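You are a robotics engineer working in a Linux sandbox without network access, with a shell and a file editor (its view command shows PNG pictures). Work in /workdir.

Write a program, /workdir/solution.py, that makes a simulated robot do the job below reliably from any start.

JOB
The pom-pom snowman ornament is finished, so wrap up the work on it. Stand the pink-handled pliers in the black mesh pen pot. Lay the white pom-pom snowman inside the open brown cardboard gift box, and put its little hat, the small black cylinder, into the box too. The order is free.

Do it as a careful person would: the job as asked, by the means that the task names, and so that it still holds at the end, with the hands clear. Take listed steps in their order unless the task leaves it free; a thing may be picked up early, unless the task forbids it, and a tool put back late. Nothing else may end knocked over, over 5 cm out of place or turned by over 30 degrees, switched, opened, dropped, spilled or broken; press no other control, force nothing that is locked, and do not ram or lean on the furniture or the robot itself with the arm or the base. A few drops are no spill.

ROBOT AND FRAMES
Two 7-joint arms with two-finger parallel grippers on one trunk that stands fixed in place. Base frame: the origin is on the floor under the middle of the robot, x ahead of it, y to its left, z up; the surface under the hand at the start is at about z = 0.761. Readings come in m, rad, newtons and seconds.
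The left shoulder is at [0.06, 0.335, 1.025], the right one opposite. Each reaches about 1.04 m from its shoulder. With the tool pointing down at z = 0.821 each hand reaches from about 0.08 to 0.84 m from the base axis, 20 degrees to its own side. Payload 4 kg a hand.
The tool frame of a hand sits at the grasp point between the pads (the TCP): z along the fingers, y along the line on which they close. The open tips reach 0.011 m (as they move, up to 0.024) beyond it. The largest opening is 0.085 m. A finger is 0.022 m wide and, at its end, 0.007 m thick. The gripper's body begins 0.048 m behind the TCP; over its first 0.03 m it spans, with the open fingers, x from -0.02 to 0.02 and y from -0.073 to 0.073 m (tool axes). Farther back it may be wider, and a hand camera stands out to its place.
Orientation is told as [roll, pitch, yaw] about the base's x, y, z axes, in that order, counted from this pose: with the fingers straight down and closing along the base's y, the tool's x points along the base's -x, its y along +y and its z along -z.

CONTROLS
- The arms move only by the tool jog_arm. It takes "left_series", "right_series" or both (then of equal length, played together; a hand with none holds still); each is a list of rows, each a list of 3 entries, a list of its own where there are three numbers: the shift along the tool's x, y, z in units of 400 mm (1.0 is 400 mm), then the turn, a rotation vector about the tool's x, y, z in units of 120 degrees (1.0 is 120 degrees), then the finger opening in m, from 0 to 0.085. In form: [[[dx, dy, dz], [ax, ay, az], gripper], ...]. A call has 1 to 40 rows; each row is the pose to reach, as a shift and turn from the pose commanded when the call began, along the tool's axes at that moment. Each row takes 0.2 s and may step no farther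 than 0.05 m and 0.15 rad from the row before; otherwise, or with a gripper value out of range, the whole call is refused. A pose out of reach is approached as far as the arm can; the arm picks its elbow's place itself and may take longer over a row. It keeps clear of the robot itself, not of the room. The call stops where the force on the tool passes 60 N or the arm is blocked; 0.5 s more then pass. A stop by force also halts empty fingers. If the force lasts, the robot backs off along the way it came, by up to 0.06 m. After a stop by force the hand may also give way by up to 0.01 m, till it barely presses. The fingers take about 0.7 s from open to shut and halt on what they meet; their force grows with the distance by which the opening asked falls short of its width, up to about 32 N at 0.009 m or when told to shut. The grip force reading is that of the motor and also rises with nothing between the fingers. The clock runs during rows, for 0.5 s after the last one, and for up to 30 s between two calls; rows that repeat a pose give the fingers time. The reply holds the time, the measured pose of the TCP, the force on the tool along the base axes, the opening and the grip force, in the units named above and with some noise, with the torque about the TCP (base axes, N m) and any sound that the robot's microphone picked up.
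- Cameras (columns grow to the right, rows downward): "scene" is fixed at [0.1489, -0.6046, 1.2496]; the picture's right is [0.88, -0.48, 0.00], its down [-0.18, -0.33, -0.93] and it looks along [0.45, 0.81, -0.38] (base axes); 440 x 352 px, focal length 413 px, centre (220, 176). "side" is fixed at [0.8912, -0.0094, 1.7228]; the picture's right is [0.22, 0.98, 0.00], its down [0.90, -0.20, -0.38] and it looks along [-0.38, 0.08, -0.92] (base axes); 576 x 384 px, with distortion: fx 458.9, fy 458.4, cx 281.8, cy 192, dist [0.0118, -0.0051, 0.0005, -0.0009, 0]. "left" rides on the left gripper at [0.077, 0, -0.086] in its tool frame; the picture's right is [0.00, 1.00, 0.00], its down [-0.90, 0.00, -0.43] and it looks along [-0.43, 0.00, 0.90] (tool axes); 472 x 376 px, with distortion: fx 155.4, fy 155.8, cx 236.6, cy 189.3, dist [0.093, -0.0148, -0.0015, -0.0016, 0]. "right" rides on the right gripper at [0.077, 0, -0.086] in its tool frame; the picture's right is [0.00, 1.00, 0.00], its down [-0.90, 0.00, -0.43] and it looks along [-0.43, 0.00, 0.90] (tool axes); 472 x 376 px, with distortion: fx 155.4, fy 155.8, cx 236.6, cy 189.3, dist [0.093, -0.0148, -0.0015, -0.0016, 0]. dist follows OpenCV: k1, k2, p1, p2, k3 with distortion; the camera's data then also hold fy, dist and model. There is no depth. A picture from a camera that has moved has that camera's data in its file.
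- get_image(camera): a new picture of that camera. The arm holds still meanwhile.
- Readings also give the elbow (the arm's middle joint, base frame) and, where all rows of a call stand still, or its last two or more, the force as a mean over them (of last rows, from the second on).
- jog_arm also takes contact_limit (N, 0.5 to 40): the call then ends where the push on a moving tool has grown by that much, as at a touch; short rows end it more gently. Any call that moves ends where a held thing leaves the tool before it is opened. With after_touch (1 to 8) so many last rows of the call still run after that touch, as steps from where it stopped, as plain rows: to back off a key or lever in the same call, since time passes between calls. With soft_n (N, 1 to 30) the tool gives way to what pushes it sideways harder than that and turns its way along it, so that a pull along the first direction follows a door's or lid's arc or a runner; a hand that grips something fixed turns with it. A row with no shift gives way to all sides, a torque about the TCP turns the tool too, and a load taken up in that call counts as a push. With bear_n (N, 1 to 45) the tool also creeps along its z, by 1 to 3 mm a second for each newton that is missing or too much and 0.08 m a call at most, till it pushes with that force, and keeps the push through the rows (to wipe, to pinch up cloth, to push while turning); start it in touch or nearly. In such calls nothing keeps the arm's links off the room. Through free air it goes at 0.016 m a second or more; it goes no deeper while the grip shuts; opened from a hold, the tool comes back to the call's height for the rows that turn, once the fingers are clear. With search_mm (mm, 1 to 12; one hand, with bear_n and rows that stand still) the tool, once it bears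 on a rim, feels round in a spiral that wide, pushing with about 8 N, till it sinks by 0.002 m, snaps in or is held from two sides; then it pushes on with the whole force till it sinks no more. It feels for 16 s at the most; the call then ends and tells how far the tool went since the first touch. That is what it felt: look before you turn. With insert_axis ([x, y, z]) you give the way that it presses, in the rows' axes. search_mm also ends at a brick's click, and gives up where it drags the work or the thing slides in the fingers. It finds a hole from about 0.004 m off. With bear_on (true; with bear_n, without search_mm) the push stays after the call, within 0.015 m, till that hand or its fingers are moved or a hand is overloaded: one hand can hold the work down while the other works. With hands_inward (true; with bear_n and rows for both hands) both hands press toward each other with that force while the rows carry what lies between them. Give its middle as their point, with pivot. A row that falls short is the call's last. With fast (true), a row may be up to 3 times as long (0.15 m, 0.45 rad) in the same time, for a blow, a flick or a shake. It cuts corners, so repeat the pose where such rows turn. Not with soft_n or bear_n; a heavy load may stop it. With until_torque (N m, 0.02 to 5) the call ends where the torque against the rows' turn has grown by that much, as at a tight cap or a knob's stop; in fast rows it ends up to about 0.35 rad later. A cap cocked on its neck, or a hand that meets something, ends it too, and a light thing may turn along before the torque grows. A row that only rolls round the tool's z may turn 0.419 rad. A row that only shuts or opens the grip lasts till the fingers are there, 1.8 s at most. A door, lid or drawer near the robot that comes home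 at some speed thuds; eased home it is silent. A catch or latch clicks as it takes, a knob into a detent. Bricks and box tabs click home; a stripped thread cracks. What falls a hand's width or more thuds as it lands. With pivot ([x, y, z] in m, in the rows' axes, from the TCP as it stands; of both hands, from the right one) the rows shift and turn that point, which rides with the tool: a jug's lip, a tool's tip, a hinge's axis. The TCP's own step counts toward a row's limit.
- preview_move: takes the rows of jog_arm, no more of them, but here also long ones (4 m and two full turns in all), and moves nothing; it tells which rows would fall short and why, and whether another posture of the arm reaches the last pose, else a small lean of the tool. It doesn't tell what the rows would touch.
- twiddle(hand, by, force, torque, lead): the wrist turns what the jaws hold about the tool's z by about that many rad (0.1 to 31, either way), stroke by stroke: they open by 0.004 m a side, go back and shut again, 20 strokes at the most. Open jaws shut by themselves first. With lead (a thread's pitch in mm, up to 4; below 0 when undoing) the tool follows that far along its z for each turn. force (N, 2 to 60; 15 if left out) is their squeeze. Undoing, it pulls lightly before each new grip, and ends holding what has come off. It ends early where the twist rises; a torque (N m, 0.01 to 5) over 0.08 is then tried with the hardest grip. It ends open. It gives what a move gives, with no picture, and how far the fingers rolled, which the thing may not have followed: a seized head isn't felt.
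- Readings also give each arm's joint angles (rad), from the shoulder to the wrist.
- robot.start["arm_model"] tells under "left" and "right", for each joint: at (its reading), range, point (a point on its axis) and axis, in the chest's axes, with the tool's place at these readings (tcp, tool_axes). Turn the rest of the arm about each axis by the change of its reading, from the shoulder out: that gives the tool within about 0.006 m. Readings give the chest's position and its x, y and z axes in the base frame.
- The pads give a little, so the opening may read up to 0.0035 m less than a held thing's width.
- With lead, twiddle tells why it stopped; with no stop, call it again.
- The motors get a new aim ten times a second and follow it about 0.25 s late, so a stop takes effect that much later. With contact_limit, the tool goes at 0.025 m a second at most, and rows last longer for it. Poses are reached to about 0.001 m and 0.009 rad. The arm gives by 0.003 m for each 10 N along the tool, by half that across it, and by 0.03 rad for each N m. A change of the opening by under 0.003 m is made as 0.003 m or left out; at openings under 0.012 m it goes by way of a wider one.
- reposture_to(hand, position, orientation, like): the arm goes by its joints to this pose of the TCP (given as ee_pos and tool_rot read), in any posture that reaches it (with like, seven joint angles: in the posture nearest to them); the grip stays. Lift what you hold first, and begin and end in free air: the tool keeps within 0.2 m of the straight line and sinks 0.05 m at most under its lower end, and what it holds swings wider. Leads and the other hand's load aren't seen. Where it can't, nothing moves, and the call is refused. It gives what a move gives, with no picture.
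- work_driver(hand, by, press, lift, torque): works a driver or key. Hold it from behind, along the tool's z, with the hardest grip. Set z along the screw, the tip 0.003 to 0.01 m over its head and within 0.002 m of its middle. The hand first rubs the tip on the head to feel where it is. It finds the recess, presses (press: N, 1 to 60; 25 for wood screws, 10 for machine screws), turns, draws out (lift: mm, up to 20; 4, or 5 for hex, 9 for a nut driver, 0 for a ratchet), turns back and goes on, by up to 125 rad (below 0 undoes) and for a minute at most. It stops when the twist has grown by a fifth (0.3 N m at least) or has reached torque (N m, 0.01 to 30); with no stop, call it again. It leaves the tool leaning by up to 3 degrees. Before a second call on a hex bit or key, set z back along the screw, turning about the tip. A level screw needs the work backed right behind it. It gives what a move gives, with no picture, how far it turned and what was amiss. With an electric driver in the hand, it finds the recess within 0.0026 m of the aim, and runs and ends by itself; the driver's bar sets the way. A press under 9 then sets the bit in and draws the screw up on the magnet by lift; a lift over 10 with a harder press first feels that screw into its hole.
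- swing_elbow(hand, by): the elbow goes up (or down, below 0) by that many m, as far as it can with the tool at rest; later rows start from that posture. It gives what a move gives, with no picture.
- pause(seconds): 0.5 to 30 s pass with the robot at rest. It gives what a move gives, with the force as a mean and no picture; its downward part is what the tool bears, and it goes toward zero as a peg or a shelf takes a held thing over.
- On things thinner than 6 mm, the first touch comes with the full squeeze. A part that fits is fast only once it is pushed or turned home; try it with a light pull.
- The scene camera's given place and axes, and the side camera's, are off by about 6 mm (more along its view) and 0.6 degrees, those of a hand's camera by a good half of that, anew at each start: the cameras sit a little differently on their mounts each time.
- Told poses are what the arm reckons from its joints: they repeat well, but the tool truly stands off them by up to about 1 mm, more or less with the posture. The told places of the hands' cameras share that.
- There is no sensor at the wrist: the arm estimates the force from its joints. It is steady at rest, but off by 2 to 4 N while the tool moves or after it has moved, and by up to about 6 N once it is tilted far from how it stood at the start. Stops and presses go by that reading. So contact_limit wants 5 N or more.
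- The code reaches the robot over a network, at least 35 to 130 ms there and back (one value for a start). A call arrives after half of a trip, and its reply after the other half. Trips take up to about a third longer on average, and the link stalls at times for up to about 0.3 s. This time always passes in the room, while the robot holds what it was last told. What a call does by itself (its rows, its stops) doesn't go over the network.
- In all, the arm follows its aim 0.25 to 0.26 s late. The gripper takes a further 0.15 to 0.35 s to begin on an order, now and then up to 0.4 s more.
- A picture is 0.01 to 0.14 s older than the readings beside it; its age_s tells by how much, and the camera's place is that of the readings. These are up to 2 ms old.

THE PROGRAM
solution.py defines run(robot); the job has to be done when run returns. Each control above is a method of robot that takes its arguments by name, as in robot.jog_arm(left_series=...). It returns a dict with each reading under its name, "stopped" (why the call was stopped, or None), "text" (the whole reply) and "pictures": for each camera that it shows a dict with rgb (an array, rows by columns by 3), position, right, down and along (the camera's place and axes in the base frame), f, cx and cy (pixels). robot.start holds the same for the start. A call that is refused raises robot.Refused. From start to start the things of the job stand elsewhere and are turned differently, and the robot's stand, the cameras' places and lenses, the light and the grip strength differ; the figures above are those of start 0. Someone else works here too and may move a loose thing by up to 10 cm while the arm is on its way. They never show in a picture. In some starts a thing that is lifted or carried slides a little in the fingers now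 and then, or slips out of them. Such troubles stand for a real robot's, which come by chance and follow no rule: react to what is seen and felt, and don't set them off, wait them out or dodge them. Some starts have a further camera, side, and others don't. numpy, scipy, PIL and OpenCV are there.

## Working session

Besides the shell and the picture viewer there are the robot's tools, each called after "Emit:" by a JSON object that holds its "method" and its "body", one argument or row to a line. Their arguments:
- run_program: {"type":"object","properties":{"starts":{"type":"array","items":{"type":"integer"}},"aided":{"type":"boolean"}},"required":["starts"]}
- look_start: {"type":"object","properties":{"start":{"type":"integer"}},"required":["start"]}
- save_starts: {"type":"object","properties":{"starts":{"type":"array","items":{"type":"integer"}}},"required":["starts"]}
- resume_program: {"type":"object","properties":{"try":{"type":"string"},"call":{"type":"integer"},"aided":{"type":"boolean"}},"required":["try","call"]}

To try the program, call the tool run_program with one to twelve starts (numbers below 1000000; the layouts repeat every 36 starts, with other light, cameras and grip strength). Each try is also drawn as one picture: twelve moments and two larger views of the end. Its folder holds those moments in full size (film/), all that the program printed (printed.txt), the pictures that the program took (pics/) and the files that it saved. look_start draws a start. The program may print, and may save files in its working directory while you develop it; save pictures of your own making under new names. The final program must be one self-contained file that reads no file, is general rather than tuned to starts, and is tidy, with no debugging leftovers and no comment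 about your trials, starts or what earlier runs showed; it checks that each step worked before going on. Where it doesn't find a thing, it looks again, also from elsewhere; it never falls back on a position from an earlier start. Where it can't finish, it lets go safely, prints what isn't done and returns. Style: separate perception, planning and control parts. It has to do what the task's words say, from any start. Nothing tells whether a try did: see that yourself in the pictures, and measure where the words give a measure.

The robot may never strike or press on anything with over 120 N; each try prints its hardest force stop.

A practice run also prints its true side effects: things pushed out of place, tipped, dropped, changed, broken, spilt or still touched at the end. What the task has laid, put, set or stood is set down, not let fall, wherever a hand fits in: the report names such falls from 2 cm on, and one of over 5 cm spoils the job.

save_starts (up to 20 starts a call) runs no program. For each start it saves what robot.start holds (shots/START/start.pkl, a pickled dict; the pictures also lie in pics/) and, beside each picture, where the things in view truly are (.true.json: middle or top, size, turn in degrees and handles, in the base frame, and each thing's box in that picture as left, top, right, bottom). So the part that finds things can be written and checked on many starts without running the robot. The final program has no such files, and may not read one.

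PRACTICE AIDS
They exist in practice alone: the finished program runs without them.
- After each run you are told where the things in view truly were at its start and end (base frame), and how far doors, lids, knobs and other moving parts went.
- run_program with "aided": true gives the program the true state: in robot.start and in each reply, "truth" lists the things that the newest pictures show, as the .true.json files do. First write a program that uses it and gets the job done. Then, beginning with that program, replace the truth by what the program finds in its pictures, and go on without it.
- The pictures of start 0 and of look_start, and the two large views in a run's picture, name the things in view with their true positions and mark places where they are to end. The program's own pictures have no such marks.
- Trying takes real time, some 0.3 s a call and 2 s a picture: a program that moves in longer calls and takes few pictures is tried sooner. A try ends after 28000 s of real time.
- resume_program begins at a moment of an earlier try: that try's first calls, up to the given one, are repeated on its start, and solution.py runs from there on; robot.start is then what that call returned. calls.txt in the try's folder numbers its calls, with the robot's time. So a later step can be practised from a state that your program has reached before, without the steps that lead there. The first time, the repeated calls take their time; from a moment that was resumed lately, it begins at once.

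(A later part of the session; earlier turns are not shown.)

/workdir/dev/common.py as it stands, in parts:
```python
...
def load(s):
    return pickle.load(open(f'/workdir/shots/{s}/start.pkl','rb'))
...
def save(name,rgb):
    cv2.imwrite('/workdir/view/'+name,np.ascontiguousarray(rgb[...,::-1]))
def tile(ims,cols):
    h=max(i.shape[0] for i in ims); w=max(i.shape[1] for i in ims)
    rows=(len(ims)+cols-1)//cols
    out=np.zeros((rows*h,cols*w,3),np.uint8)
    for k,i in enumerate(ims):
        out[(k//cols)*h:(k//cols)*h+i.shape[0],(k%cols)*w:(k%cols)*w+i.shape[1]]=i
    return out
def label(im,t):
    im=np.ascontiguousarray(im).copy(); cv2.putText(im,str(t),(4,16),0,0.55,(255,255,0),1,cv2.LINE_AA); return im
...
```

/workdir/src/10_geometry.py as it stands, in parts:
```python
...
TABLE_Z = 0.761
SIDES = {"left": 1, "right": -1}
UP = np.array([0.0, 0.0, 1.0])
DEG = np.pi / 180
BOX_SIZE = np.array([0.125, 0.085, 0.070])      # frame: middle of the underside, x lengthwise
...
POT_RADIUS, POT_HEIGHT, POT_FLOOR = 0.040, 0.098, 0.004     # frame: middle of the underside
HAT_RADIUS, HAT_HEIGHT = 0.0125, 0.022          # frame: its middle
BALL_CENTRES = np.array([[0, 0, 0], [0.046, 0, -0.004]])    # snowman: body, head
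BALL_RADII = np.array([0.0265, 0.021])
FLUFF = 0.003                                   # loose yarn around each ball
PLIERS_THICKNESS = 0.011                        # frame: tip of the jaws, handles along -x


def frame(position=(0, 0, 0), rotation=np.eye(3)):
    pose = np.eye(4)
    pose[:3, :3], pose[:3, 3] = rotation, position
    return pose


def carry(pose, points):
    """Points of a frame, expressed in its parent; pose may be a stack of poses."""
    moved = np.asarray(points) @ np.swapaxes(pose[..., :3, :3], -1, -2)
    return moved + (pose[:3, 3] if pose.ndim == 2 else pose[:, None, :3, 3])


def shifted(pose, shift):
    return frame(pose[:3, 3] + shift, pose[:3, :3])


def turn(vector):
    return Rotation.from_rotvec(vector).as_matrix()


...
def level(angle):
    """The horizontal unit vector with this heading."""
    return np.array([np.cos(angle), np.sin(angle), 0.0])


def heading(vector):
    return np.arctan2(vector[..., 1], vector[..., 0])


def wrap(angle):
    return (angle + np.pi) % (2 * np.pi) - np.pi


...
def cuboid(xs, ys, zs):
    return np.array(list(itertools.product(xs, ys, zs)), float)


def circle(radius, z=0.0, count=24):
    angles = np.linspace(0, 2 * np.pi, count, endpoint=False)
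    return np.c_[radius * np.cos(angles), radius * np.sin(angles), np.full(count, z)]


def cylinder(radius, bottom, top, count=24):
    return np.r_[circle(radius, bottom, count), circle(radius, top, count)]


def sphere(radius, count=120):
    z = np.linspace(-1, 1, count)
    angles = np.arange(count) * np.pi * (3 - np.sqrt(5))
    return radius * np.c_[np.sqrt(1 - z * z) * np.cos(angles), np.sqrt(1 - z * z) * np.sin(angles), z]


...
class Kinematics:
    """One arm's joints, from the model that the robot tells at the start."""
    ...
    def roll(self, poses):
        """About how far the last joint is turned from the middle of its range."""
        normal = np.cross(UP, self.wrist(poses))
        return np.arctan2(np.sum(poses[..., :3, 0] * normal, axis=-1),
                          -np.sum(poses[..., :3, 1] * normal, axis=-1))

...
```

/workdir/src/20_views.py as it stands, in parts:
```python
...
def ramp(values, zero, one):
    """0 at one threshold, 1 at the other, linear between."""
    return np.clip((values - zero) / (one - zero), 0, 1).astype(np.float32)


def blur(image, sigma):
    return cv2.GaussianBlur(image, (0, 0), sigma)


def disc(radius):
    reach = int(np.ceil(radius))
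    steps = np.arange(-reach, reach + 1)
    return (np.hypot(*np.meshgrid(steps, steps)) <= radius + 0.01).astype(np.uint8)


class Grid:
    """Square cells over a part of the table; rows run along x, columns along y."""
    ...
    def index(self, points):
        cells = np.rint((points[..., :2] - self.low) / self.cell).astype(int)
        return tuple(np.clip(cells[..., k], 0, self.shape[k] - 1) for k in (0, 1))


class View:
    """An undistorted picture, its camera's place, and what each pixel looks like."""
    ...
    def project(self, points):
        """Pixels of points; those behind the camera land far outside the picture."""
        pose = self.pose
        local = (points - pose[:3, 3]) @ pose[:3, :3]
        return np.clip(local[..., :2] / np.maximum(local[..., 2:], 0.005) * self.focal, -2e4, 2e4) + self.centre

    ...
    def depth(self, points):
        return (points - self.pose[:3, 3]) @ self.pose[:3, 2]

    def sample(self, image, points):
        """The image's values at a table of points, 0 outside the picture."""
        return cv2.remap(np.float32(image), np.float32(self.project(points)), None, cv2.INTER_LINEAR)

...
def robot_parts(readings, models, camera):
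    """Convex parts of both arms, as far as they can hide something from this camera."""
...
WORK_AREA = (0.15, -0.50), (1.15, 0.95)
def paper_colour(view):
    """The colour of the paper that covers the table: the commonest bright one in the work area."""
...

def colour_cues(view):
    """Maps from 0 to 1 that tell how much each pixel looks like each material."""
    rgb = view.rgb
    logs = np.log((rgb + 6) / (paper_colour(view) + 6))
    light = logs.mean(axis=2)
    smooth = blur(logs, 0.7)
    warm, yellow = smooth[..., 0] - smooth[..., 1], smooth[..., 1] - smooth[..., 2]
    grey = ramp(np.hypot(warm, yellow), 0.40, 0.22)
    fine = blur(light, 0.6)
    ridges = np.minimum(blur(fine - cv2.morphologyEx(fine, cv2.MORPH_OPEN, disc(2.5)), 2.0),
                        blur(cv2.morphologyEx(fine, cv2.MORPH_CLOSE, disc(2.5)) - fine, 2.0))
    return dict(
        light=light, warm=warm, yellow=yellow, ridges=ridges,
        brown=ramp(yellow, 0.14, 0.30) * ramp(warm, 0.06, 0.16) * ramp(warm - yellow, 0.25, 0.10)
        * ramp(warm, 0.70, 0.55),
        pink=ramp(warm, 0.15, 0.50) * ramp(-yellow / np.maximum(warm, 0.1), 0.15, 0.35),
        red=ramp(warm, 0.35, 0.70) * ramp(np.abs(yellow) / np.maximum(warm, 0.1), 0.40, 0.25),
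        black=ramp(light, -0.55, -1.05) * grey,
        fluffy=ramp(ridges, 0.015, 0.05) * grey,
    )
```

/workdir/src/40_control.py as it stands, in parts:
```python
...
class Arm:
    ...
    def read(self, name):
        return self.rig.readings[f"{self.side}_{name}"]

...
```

View /workdir/view/a.png

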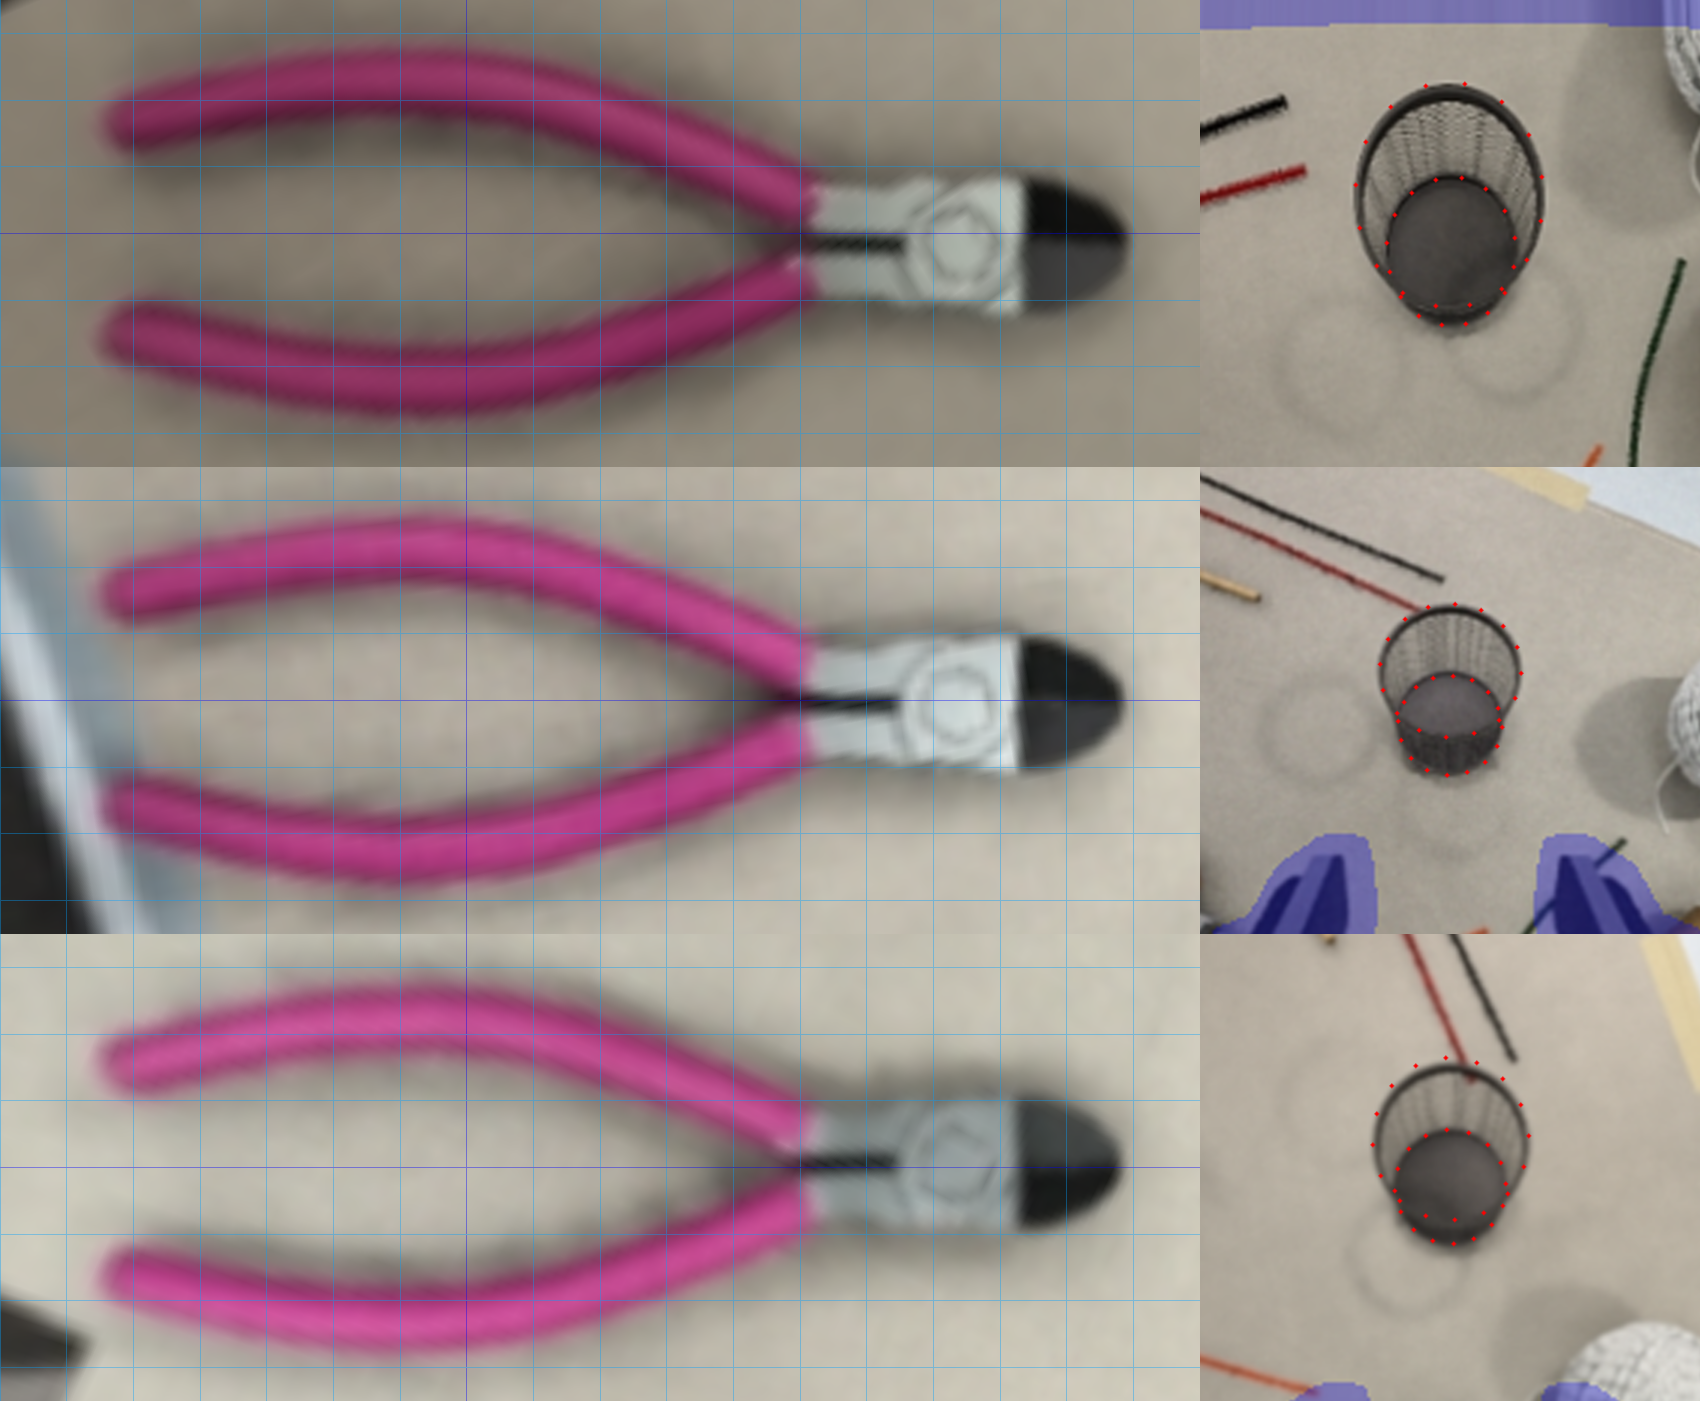

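```bash
cd /workdir && cat > src/21_calibration.py <<'E'


class Calibration:
    """Corrects how the cameras sit on their mounts, so that their views of the table agree."""

    GRID = Grid(*WORK_AREA, 0.0015)
    MARK_Z = TABLE_Z + 0.002
    PARTNERS = 12       # earlier views that each new one is compared with

    def __init__(self, cameras):
        self.cameras = list(cameras)
        self.mounts = {name: np.eye(4) for name in cameras}
        self.spread = np.array([[0.003, 0.003, 0.006] + [0.35 * DEG] * 3 if name in SIDES else
                                [0.005, 0.005, 0.010] + [0.6 * DEG] * 3 for name in cameras])
        self.flats, self.matches = [], []

    def _flatten(self, view):
        """The view laid flat on the table with its contrast evened out, and where it is of use."""
        plane = self.GRID.plane(self.MARK_Z)
        pixel_size = np.maximum(view.depth(plane), 0) ** 1.5 / view.focal[0] / np.sqrt(view.pose[2, 3] - TABLE_Z)
        usable = (view.sample(view.clear, plane) > 0.99) & (pixel_size < 0.0045)
        light = blur(view.sample(view.cues["light"], plane), 1.3)
        image = np.uint8(np.clip(128 + 350 * (light - blur(light, 5)), 0, 255))
        return image, cv2.erode(np.uint8(usable), disc(10))

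    def _sightings(self, view, pose, cells):
        """Camera number, told camera pose and ray for cells of a view that was flattened from a pose."""
        points = np.c_[self.GRID.low + cells[:, ::-1] * self.GRID.cell, np.full(len(cells), self.MARK_Z)]
        return (np.full(len(cells), self.cameras.index(view.name)),
                np.repeat(view.told_pose[None], len(cells), axis=0), carry(np.linalg.inv(pose), points))

    def add(self, view):
        """Finds the view's marks on the table again in earlier views."""
        image, usable = self._flatten(view)
        corners = cv2.goodFeaturesToTrack(image, 200, 0.02, 10, mask=usable, blockSize=9)
        if corners is None:
            return
        for other, other_pose, other_image, other_usable in self.flats[-self.PARTNERS:]:
            marks = corners[other_usable[tuple(corners[:, 0, ::-1].astype(int).T)] > 0, 0]
            if len(marks) == 0:
                continue
            found = cv2.calcOpticalFlowPyrLK(image, other_image, marks, None, maxLevel=1)[0]
            back = cv2.calcOpticalFlowPyrLK(other_image, image, found, None, maxLevel=1)[0]
            good = (np.linalg.norm(back - marks, axis=1) < 0.5) & (np.linalg.norm(found - marks, axis=1) < 20)
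            for k in np.flatnonzero(good):
                patches = (cv2.getRectSubPix(image, (21, 21), marks[k].tolist()),
                           cv2.getRectSubPix(other_image, (21, 21), found[k].tolist()))
                good[k] = cv2.matchTemplate(*patches, cv2.TM_CCOEFF_NORMED)[0, 0] > 0.8
            if good.any():
                self.matches.append(self._sightings(view, view.pose, marks[good])
                                    + self._sightings(other, other_pose, found[good]))
        self.flats.append((view, view.pose, image, usable))

    def _mounts(self, values):
        return np.array([frame(step[:3], turn(step[3:])) for step in values.reshape(-1, 6) * self.spread])

    def _on_table(self, values, cameras, told_poses, rays):
        poses = told_poses @ self._mounts(values)[cameras]
        directions = np.einsum("nij,nj->ni", poses[:, :3, :3], rays)
        slopes = directions[:, :2] / -directions[:, 2:]
        return poses[:, :2, 3] + slopes * (poses[:, 2:3, 3] - self.MARK_Z), slopes

    def solve(self):
        """Robust least squares; a mark's unknown height only shifts it along the parallax."""
        if not self.matches:
            return
        columns = [np.concatenate(column) for column in zip(*self.matches)]
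        values = np.zeros(self.spread.size)
        parallax = self._on_table(values, *columns[:3])[1] - self._on_table(values, *columns[3:])[1]
        amount = np.linalg.norm(parallax, axis=1)
        along = parallax / np.maximum(amount, 1e-6)[:, None]

        def gaps(values):
            gap = self._on_table(values, *columns[:3])[0] - self._on_table(values, *columns[3:])[0]
            return np.r_[gap[:, 0] * along[:, 1] - gap[:, 1] * along[:, 0], np.sum(gap * along, axis=1)]

        base = gaps(values)
        slopes = np.array([gaps(step) - base for step in np.eye(len(values))]).T
        for tolerance in np.geomspace(0.008, TOL, 30):
            scale = np.r_[np.full(len(amount), tolerance), np.hypot(tolerance, HS * amount)]
            weighted = slopes.T * WT / (scale ** 2 + (base + slopes @ values) ** 2)
            values = -np.linalg.solve(weighted @ slopes + np.eye(len(values)), weighted @ base)
        self.mounts.update(zip(self.cameras, self._mounts(values)))
TOL=0.0008; HS=0.002; WT=0.5
E
python3 - <<'E'
s=open('/workdir/src/20_views.py').read()
i=s.index('def colour_cues')
s=s[:i]+'''def colour_cues(view):
    """Maps from 0 to 1 that tell how much each pixel looks like each material."""
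    logs = np.log((view.rgb + 6) / (paper_colour(view) + 6))
    light = logs.mean(axis=2)
    smooth = blur(logs, 0.7)
    warm, yellow = smooth[..., 0] - smooth[..., 1], smooth[..., 1] - smooth[..., 2]
    hue = yellow / np.maximum(warm, 0.1)
    grey = ramp(np.hypot(warm, yellow), 0.40, 0.22)
    fine = blur(light, 0.6)
    peaks = fine - cv2.morphologyEx(fine, cv2.MORPH_OPEN, disc(2.5))
    dips = cv2.morphologyEx(fine, cv2.MORPH_CLOSE, disc(2.5)) - fine
    return dict(
        light=light,
        brown=ramp(yellow, 0.14, 0.30) * ramp(warm, 0.06, 0.16) * ramp(hue, 0.6, 0.85) * ramp(warm, 0.70, 0.55),
        pink=ramp(warm, 0.15, 0.50) * ramp(hue, -0.15, -0.35),
        red=ramp(warm, 0.35, 0.70) * ramp(np.abs(hue), 0.40, 0.25),
        black=ramp(light, -0.55, -1.05) * grey,
        dark=ramp(light, -0.25, -0.65) * grey,
        wire=ramp(cv2.morphologyEx(light, cv2.MORPH_BLACKHAT, disc(4)), 0.05, 0.35) * grey,
        fluffy=ramp(np.minimum(blur(peaks, 2.0), blur(dips, 2.0)), 0.015, 0.05) * grey,
    )
'''
open('/workdir/src/20_views.py','w').write(s)
s=open('/workdir/src/10_geometry.py').read()
s=s.replace('''PLIERS_THICKNESS = 0.011                        # frame: tip of the jaws, handles along -x
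''','''HANDLE_RADIUS = 0.005                           # pliers' frame: tip of the jaws, handles along -x
HANDLE_LINE = np.array([[-0.050, 0.0065], [-0.0685, 0.014], [-0.0885, 0.0204], [-0.1085, 0.0224],
                        [-0.1285, 0.0202], [-0.149, 0.016]])
''')
open('/workdir/src/10_geometry.py','w').write(s)
E
cat > src/22_fit.py <<'E'


@dataclass
class Kind:
    """What a thing looks like: convex parts by colour cue, in the thing's own frame."""
    layers: dict
    rest: float         # height of its frame over the table
    headings: np.ndarray
    covers: tuple       # cues of what may stand in front of it

    @property
    def parts(self):
        return [part for parts in self.layers.values() for part in parts]


def handle_parts():
    beads = [[sphere(HANDLE_RADIUS, 30) + [x, side * y, 0] for x, y in HANDLE_LINE] for side in (1, -1)]
    return np.array([np.r_[a, b] for row in beads for a, b in zip(row, row[1:])])


def rim_parts():
    rings = np.stack([circle(radius, z, 16) for radius in (POT_RADIUS - 0.003, POT_RADIUS)
                      for z in (POT_HEIGHT - 0.005, POT_HEIGHT)], axis=1)
    return np.concatenate([rings, np.roll(rings, 1, axis=0)], axis=1)


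JAWS = np.r_[cuboid((-0.015,), (-0.010, 0.010), (-0.004, 0.004)), cuboid((0,), (-0.003, 0.003), (-0.003, 0.003))]
KINDS = {
    "box": Kind({"brown": np.array([cuboid((-0.5, 0.5), (-0.5, 0.5), (0, 1)) * BOX_SIZE])},
                0.0, np.arange(0, 180, 15) * DEG, ("fluffy", "red", "black", "pink")),
    "pot": Kind({"dark": np.array([cylinder(POT_RADIUS, 0, POT_FLOOR)]), "wire": rim_parts()},
                0.0, np.zeros(1), ("brown", "red", "pink")),
    "pliers": Kind({"pink": handle_parts(), "black": np.array([JAWS])},
                   HANDLE_RADIUS, np.arange(0, 360, 10) * DEG, ("brown", "red")),
    "snowman": Kind({"fluffy": BALL_CENTRES[:, None] + sphere(1.0) * (BALL_RADII + FLUFF)[:, None, None]},
                    BALL_RADII[0], np.arange(0, 360, 20) * DEG, ("brown", "red", "pink")),
    "hat": Kind({"black": np.array([cylinder(HAT_RADIUS, -HAT_HEIGHT / 2, HAT_HEIGHT / 2)])},
                HAT_HEIGHT / 2, np.zeros(1), ("brown", "red", "pink")),
}


def silhouette(outlines, shape):
    """The share of each pixel that convex point sets cover."""
    mask = np.zeros(shape, np.uint8)
    for points in np.int32(np.rint(outlines * 16)):
        cv2.fillConvexPoly(mask, cv2.convexHull(points), 255, cv2.LINE_AA, 4)
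    return mask / np.float32(255)


class Patch:
    """The part of a view around a thing, ready for comparing poses of that thing with it."""

    def __init__(self, view, kind, pose):
        self.view, self.kind = view, kind
        pixels = view.project(carry(pose, np.concatenate(kind.parts)))
        self.scale = view.focal[0] / max(view.depth(pose[:3, 3]), 0.05)
        margin, size = 0.03 * self.scale + 3, np.array(view.shape[::-1])
        self.corner = np.clip(pixels.min(axis=0) - margin, 0, size - 2).astype(int)
        end = np.clip(pixels.max(axis=0) + margin, self.corner + 2, size).astype(int)
        window = np.s_[self.corner[1]:end[1], self.corner[0]:end[0]]
        self.clear = np.float32(view.clear[window])
        uncovered = self.clear * (1 - np.max([view.cues[cue][window] for cue in kind.covers], axis=0))
        self.pros = {cue: view.cues[cue][window] * self.clear for cue in kind.layers}
        self.cons = {cue: (1 - view.cues[cue][window]) * uncovered for cue in kind.layers}
        self.gains = {cue: self.pros[cue] - self.cons[cue] for cue in kind.layers}

    def _outlines(self, pose, cue):
        return self.view.project(carry(pose, self.kind.layers[cue])) - self.corner

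    def score(self, pose):
        return sum(np.vdot(silhouette(self._outlines(pose, cue), gain.shape), gain)
                   for cue, gain in self.gains.items())

    def judge(self, pose):
        """How much of the thing is in sight, and how well its colours fill its outline and end there."""
        sight, contrast = [], []
        for cue in self.kind.layers:
            outlines = self._outlines(pose, cue)
            inside = silhouette(outlines, self.clear.shape)
            around = cv2.dilate(inside, disc(max(2.5, 0.008 * self.scale))) - cv2.dilate(inside, disc(1))
            pros, either = self.pros[cue], self.pros[cue] + self.cons[cue]
            framed = np.mean((outlines >= 0).all(axis=-1) & (outlines < self.clear.shape[::-1]).all(axis=-1))
            sight.append(framed * np.vdot(inside, either) / (inside.sum() + 1))
            contrast.append(np.vdot(inside, pros) / (np.vdot(inside, either) + 1)
                            - np.vdot(around, pros) / (np.vdot(around, either) + 1))
        return np.mean(sight), np.mean(contrast)


def fit(kind, views, pose, loose=False):
    """The pose nearby at which the thing's outline suits the views best; loose lets it tilt and rise."""
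    patches = [patch for patch in (Patch(view, kind, pose) for view in views) if patch.clear.any()]
    middle = carry(pose, np.concatenate(kind.parts)).mean(axis=0)
    reach = np.ptp(np.concatenate(kind.parts), axis=0).max() / 2
    free = [0, 1] + [5] * (len(kind.headings) > 1) + [2, 3, 4] * loose

    def posed(values):
        step = np.zeros(6)
        step[free] = values
        return frame(middle + step[:3], turn(step[3:] / reach)) @ shifted(pose, -middle)

    def cost(values):
        moved = posed(values)
        return -sum(patch.score(moved) for patch in patches)

    values = np.zeros(len(free))
    for size in (0.006, 0.002):
        simplex = values + size * np.r_[np.zeros((1, len(free))), np.eye(len(free))]
        values = optimize.minimize(cost, values, method="Nelder-Mead",
                                   options=dict(initial_simplex=simplex, xatol=size / 8, fatol=np.inf)).x
    return posed(values)


def agreement(kind, views, pose):
    """From 0 to 1: how well the views that have the thing in sight bear out this pose."""
    sight, contrast = np.array([Patch(view, kind, pose).judge(pose) for view in views]).T
    return np.sum(sight ** 2 * contrast) / (np.sum(sight ** 2) + 0.3)


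def consensus(views, cue, plane):
    """The mean of a cue over the views that see each point of a plane."""
    seen = sum(view.sample(view.clear, plane) for view in views)
    return sum(view.sample(view.cues[cue] * view.clear, plane) for view in views) / (seen + 0.3)


def guesses(kind, views, count=4):
    """The most likely poses of a thing that lies on the table, found by its outline from above."""
    grid, half = Grid(*WORK_AREA, 0.003), 40
    middle = np.concatenate(kind.parts).mean(axis=0) * [1, 1, 0]
    poses = [frame(UP * (TABLE_Z + kind.rest), turn(angle * UP)) @ frame(-middle) for angle in kind.headings]
    scores = np.zeros((len(poses),) + grid.shape, np.float32)
    for cue, parts in kind.layers.items():
        found = consensus(views, cue, grid.plane(TABLE_Z + kind.rest + parts[..., 2].mean()))
        for score, pose in zip(scores, poses):
            inside = silhouette(carry(pose, parts)[..., 1::-1] / grid.cell + half, (2 * half + 1,) * 2)
            around = cv2.dilate(inside, disc(4)) - cv2.dilate(inside, disc(1))
            score += cv2.filter2D(found, -1, inside / inside.sum() - around / around.sum())
    results = []
    for _ in range(count):
        k, i, j = np.unravel_index(scores.argmax(), scores.shape)
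        results.append(shifted(poses[k], np.r_[grid.xy[i, j], 0]))
        alike = np.abs(wrap(kind.headings - kind.headings[k])) < 100 * DEG
        scores[alike, max(i - 10, 0):i + 11, max(j - 10, 0):j + 11] = -1
    return results
E
cat > dev/per.py <<'E'
import sys,glob,time,pickle
sys.path.insert(0,'/workdir/dev')
from common import save,tile,label
import common
for f in sorted(glob.glob('/workdir/src/[0-3]*.py')): exec(compile(open(f).read(),f,'exec'))
np.set_printoptions(precision=1,suppress=True,linewidth=220)
def logs():
    return sorted(glob.glob('/workdir/runs/007_start1/log.pkl')+glob.glob('/workdir/runs/007_start18/log.pkl')+glob.glob('/workdir/runs/008*/log.pkl'))
def load_views(path):
    L=pickle.load(open(path,'rb')); st=L['start']
    models={s:Kinematics(st,s) for s in SIDES}
    cal=Calibration(st['pictures']); mounts=cal.mounts
    views=[]
    for n,p in st['pictures'].items():
        v=View(n,p,mounts,robot_parts(st,models,n)); v.tag='start'; views.append(v)
    for e in L['log']:
        v=View(e['cam'],e['pic'],mounts,robot_parts(e['readings'],models,e['cam'])); v.tag=e['tag']; v.truth=e['truth']; views.append(v)
    return views,cal,L['log'][-1]['truth']
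def shown(v):
    im=np.clip(v.rgb,0,255).astype(np.uint8).copy()
    im[~v.clear]=im[~v.clear]*0.7+np.array([0,0,70])
    return im
NAMES={'box':'gift box','pot':'pen pot','pliers':'cutting pliers','snowman':'pom-pom snowman','hat':'toy hat crown'}
def true_pose(name,T):
    t=T[NAMES[name]]; c=np.array(t['centre']); k=KINDS[name]
    yaw=t.get('yaw',0)*DEG if name in('box','pliers') else 0
    if name=='snowman':
        yaw=(20 if abs(T['glue gun']['yaw']-48)<10 else -25)*DEG if 'glue gun' in T else 20*DEG
        c=c-0.018*level(yaw)
    if name=='pliers': c=c+0.078*level(yaw)+0.0098*level(yaw-np.pi/2)
    return frame([c[0],c[1],TABLE_Z+k.rest],turn(yaw*UP))
def err(name,p,T):
    t=true_pose(name,T); m=[-0.12,0,0] if name=='pliers' else [0,0,0]
    d=(carry(p,m)-carry(t,m))
    if name in('pliers','snowman','box'): d=d@t[:3,:3]
    a=wrap(heading(p[:3,0])-heading(t[:3,0]))
    if name=='box': a=wrap(2*a)/2
    return np.r_[d[:2]*1e3,a/DEG]
def draw(v,name,p,im=None,col=(0,255,0),z=2):
    if im is None: im=cv2.resize(shown(v),None,fx=z,fy=z,interpolation=cv2.INTER_CUBIC)
    for part in KINDS[name].parts:
        h=cv2.convexHull(np.float32((v.project(carry(p,part))+.5)*z-.5)); cv2.polylines(im,[np.int32(h*16)],True,col,1,cv2.LINE_AA,4)
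    return im
def crop(v,name,p,size=(240,200),z=2,im=None):
    c=(v.project(carry(p,np.concatenate(KINDS[name].parts).mean(0)))+.5)*z
    return cv2.getRectSubPix(draw(v,name,p,z=z) if im is None else im,size,np.clip(c,0,2000).tolist())
E
cat > /tmp/a.py <<'E'
exec(open('/workdir/dev/per.py').read())
for path in logs():
    views,cal,T=load_views(path)
    sv=[v for v in views if v.tag in('start','survey')]
    t=time.time()
    for v in sv: cal.add(v)
    cal.solve(); print(path[14:-8],'cal %.1fs'%(time.time()-t))
    for name,kind in KINDS.items():
        t=time.time()
        ps=[fit(kind,sv,g) for g in guesses(kind,sv,3)]
        ag=[agreement(kind,sv,p) for p in ps]; k=int(np.argmax(ag))
        print('  ',name,err(name,ps[k],T),k,' '.join('%.2f'%a for a in ag),'%.1fs'%(time.time()-t))
E
python3 /tmp/a.py
```

```text
007_start1 cal 1.1s
   box [ 3.3 -1.   4.5] 0 0.83 0.83 0.83 0.3s
   pot [-3.5 -3.1  0. ] 0 0.45 0.23 0.17 0.3s
   pliers [-1.8  0.4  1.1] 0 0.51 -0.04 -0.00 0.9s
   snowman [ 147.6  824.8 -149.7] 2 0.32 0.29 0.33 0.3s
   hat [-1.1  2.8  0. ] 0 0.49 0.01 0.15 0.2s
007_start18 cal 0.9s
   box [1.3 0.9 0.5] 0 0.82 0.82 0.82 0.2s
   pot [-3.  -1.5  0. ] 0 0.38 0.17 0.06 0.3s
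   pliers [-0.6  5.1 -0.5] 0 0.47 -0.05 0.31 0.9s
   snowman [6.9 0.7 5.7] 0 0.56 0.48 0.30 0.3s
   hat [1.6 2.6 0. ] 0 0.49 0.35 0.14 0.1s
008_start13 cal 0.7s
   box [-4.3  1.  -2.3] 1 0.73 0.73 0.73 0.2s
   pot [-1.6  2.1  0. ] 0 0.56 0.12 0.17 0.3s
   pliers [3.6 0.  0.2] 0 0.50 0.36 0.35 0.7s
   snowman [ 42.   -3.7 162.6] 0 0.38 0.25 0.36 0.3s
   hat [-1.2  3.8  0. ] 1 0.43 0.46 0.28 0.1s
008_start22 cal 0.9s
   box [-0.1 -0.  -0.2] 2 0.81 0.81 0.81 0.2s
   pot [-0.2  1.1  0. ] 0 0.57 0.22 0.00 0.3s
   pliers [ 2.   1.5 -0.9] 0 0.42 0.00 0.35 0.9s
   snowman [  8.4 335.   50.4] 1 0.23 0.32 0.20 0.3s
   hat [ 3.1 -1.5  0. ] 0 0.50 0.47 0.08 0.1s
008_start33 cal 1.0s
   box [-1.6  3.6 -0.4] 0 0.86 0.86 0.86 0.3s
   pot [0.2 4.1 0. ] 0 0.55 0.02 0.17 0.4s
   pliers [2.9 1.7 0.9] 0 0.44 0.01 0.00 1.0s
   snowman [ 38.6   0.2 175.6] 2 0.38 0.39 0.39 0.3s
   hat [563.  446.6   0. ] 0 0.49 0.45 0.00 0.2s
008_start35 cal 0.8s
   box [1.5 0.9 1.5] 0 0.84 0.84 0.84 0.3s
   pot [-0.1 -1.4  0. ] 0 0.50 0.21 0.16 0.3s
   pliers [1.7 1.2 0.3] 0 0.55 0.00 0.03 0.9s
   snowman [ 478.2 -421.7   -6.6] 0 0.28 0.26 0.27 0.3s
   hat [ 0.  -3.8  0. ] 0 0.61 0.40 0.30 0.1s
008_start40 cal 1.0s
   box [ 0.7  2.6 -0.6] 0 0.84 0.84 0.84 0.3s
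   pot [-1.6 -1.1  0. ] 0 0.51 0.21 0.17 0.4s
   pliers [ 1.1 -1.  -0.1] 0 0.49 0.34 0.18 0.9s
   snowman [11.9 -3.4 20.6] 1 0.33 0.40 0.17 0.3s
   hat [2.8 0.2 0. ] 0 0.48 0.00 0.29 0.2s
008_start46 cal 1.0s
   box [-1.1  0.3 -0.9] 0 0.85 0.85 0.85 0.3s
   pot [-0.5  1.5  0. ] 0 0.49 0.04 0.14 0.4s
   pliers [-0.1  1.1 -0.2] 0 0.52 0.34 0.34 1.0s
   snowman [ 40.7  -0.8 173.3] 2 0.31 0.32 0.43 0.3s
   hat [-0.8  0.9  0. ] 0 0.55 0.36 0.32 0.2s
008_start50 cal 1.0s
   box [-1.  -2.   1.4] 2 0.85 0.84 0.85 0.3s
   pot [-1.2 -2.9  0. ] 0 0.45 0.19 0.04 0.4s
   pliers [-217.7 -206.2  -10.7] 0 0.33 0.25 0.00 0.9s
   snowman [ 2.8 -1.7  0.6] 0 0.47 0.44 0.13 0.3s
   hat [ 0.8 -1.   0. ] 0 0.51 0.07 0.27 0.1s
008_start56 cal 1.0s
   box [-1.5  0.9 -1.5] 1 0.86 0.86 0.86 0.3s
   pot [ 0.3 -2.2  0. ] 0 0.56 0.19 0.00 0.3s
   pliers [ 1.3  0.7 -0.4] 0 0.54 0.22 0.27 0.9s
   snowman [1.1 0.8 1. ] 0 0.54 0.52 0.25 0.3s
   hat [ 2.4 -1.9  0. ] 0 0.55 0.52 0.07 0.1s
008_start62 cal 1.0s
   box [-2.6  1.5 -1.9] 0 0.86 0.86 0.85 0.3s
   pot [-1.5 -1.4  0. ] 0 0.54 0.19 0.14 0.3s
   pliers [0.1 1.  0.6] 0 0.52 0.32 0.33 0.9s
   snowman [ 153.6  824.  -149.2] 2 0.25 0.30 0.31 0.3s
   hat [2.  1.4 0. ] 0 0.55 0.47 0.07 0.2s
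008_start70 cal 1.0s
   box [11.5 20.5 89.9] 1 0.48 0.51 0.48 0.2s
   pot [0.1 0.6 0. ] 0 0.57 0.14 0.01 0.3s
   pliers [-1.3 -1.2 -0. ] 0 0.52 0.25 0.25 0.8s
   snowman [ 7.4 -1.9  0.4] 0 0.56 0.49 0.25 0.3s
   hat [1.1 3.1 0. ] 0 0.56 0.33 0.00 0.1s
```

```bash
cd /workdir && cat > /tmp/a.py <<'E'
exec(open('/workdir/dev/per.py').read())
rows=[]
for path,name,cue in (('008_start70','box','brown'),('008_start62','snowman','fluffy'),('008_start22','snowman','fluffy'),('008_start50','pliers','pink')):
    views,cal,T=load_views(f'runs/{path}/log.pkl')
    sv=[v for v in views if v.tag in('start','survey')]
    for v in sv: cal.add(v)
    cal.solve(); p=true_pose(name,T)
    a=[];b=[]
    for v in sv[:10]:
        s,c=Patch(v,KINDS[name],p).judge(p)
        a.append(label(crop(v,name,p,(190,170)),'%s %.1f %.2f'%(v.name,s,c)))
        e=cv2.resize(np.uint8(np.dstack([v.cues[cue]]*3)*255),None,fx=2,fy=2)
        b.append(crop(v,name,p,(190,170),im=draw(v,name,p,e)))
    rows+=a+b
save('a.png',tile(rows,10))
E
python3 /tmp/a.py
```

```text
(no output)
```

View /workdir/view/a.png

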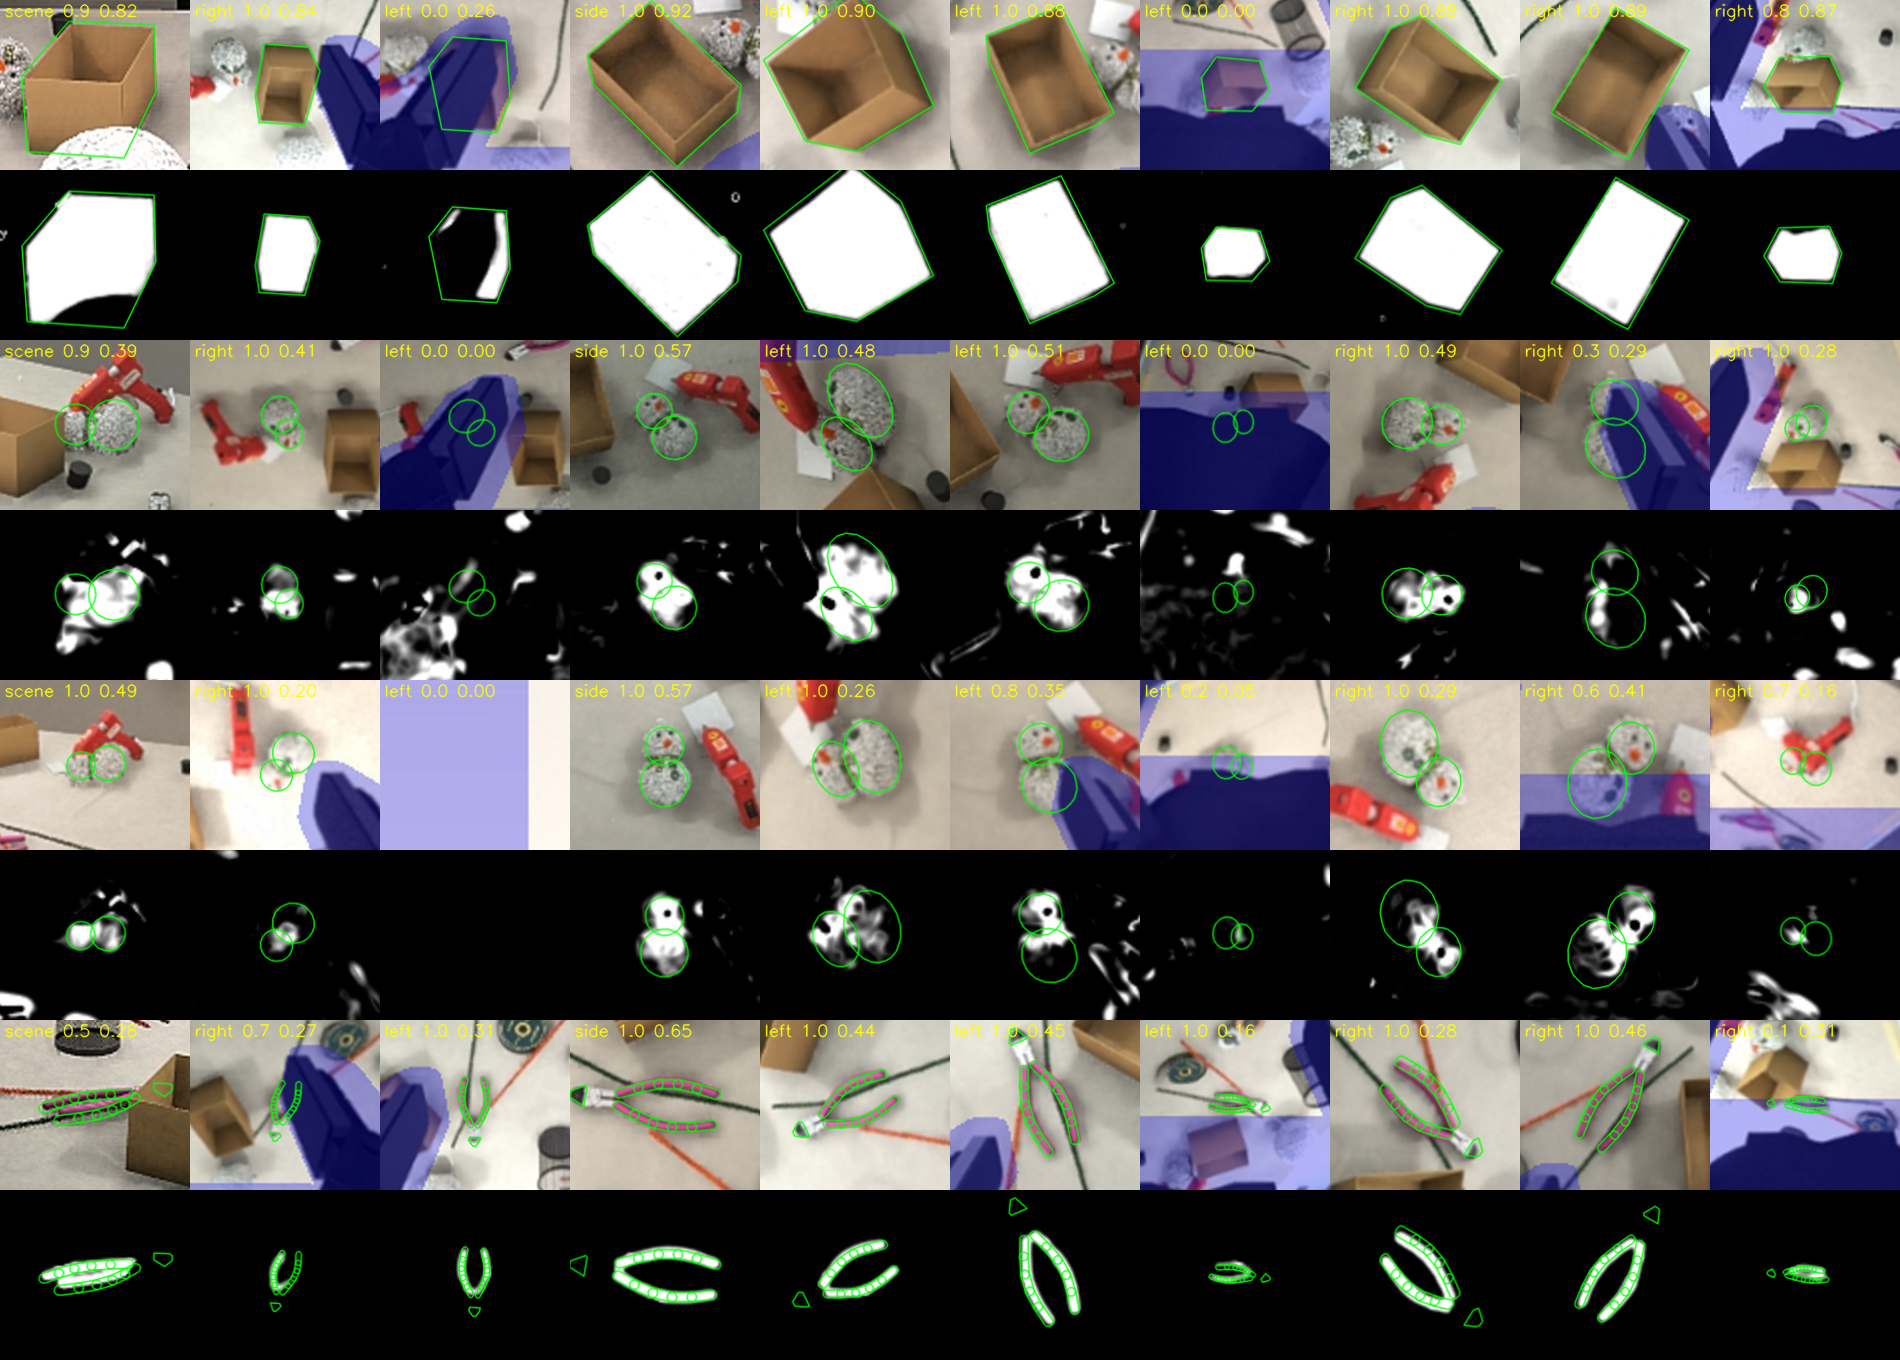

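```bash
cd /workdir && cat > /tmp/a.py <<'E'
exec(open('/workdir/dev/per.py').read())
cols=[]
for path,ks in (('008_start22',(4,7,15)),('008_start62',(7,14)),('008_start35',(3,5,13)),('007_start1',(5,15))):
    views,cal,T=load_views(f'runs/{path}/log.pkl')
    p=true_pose('snowman',T)
    for k in ks:
        v=views[k]
        logs_=np.log((v.rgb+6)/(paper_colour(v)+6)); light=logs_.mean(2); sm=blur(logs_,1.0)
        yellow=sm[...,1]-sm[...,2]; warm=sm[...,0]-sm[...,1]
        fine=blur(light,0.7)
        peaks = fine - cv2.morphologyEx(fine, cv2.MORPH_OPEN, disc(3.5)); dips = cv2.morphologyEx(fine, cv2.MORPH_CLOSE, disc(3.5)) - fine
        r=np.minimum(blur(peaks,2),blur(dips,2))
        gx,gy=cv2.Sobel(fine,-1,1,0)/8,cv2.Sobel(fine,-1,0,1)/8
        a,b,c=blur(gx*gx,2),blur(gx*gy,2),blur(gy*gy,2)
        mineig=np.sqrt(np.maximum((a+c)/2-np.sqrt(((a-c)/2)**2+b*b),0))
        col=[]
        for m in (None,(yellow+warm+0.15)/0.3,r/0.04,mineig/0.02):
            im=cv2.resize(shown(v) if m is None else np.uint8(np.dstack([m.clip(0,1)]*3)*255),None,fx=3,fy=3,interpolation=cv2.INTER_CUBIC)
            col.append(crop(v,'snowman',p,(190,220),3,im))
        cols.append(np.vstack(col))
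save('a.png',np.hstack(cols))
E
python3 /tmp/a.py
```

```text
(no output)
```

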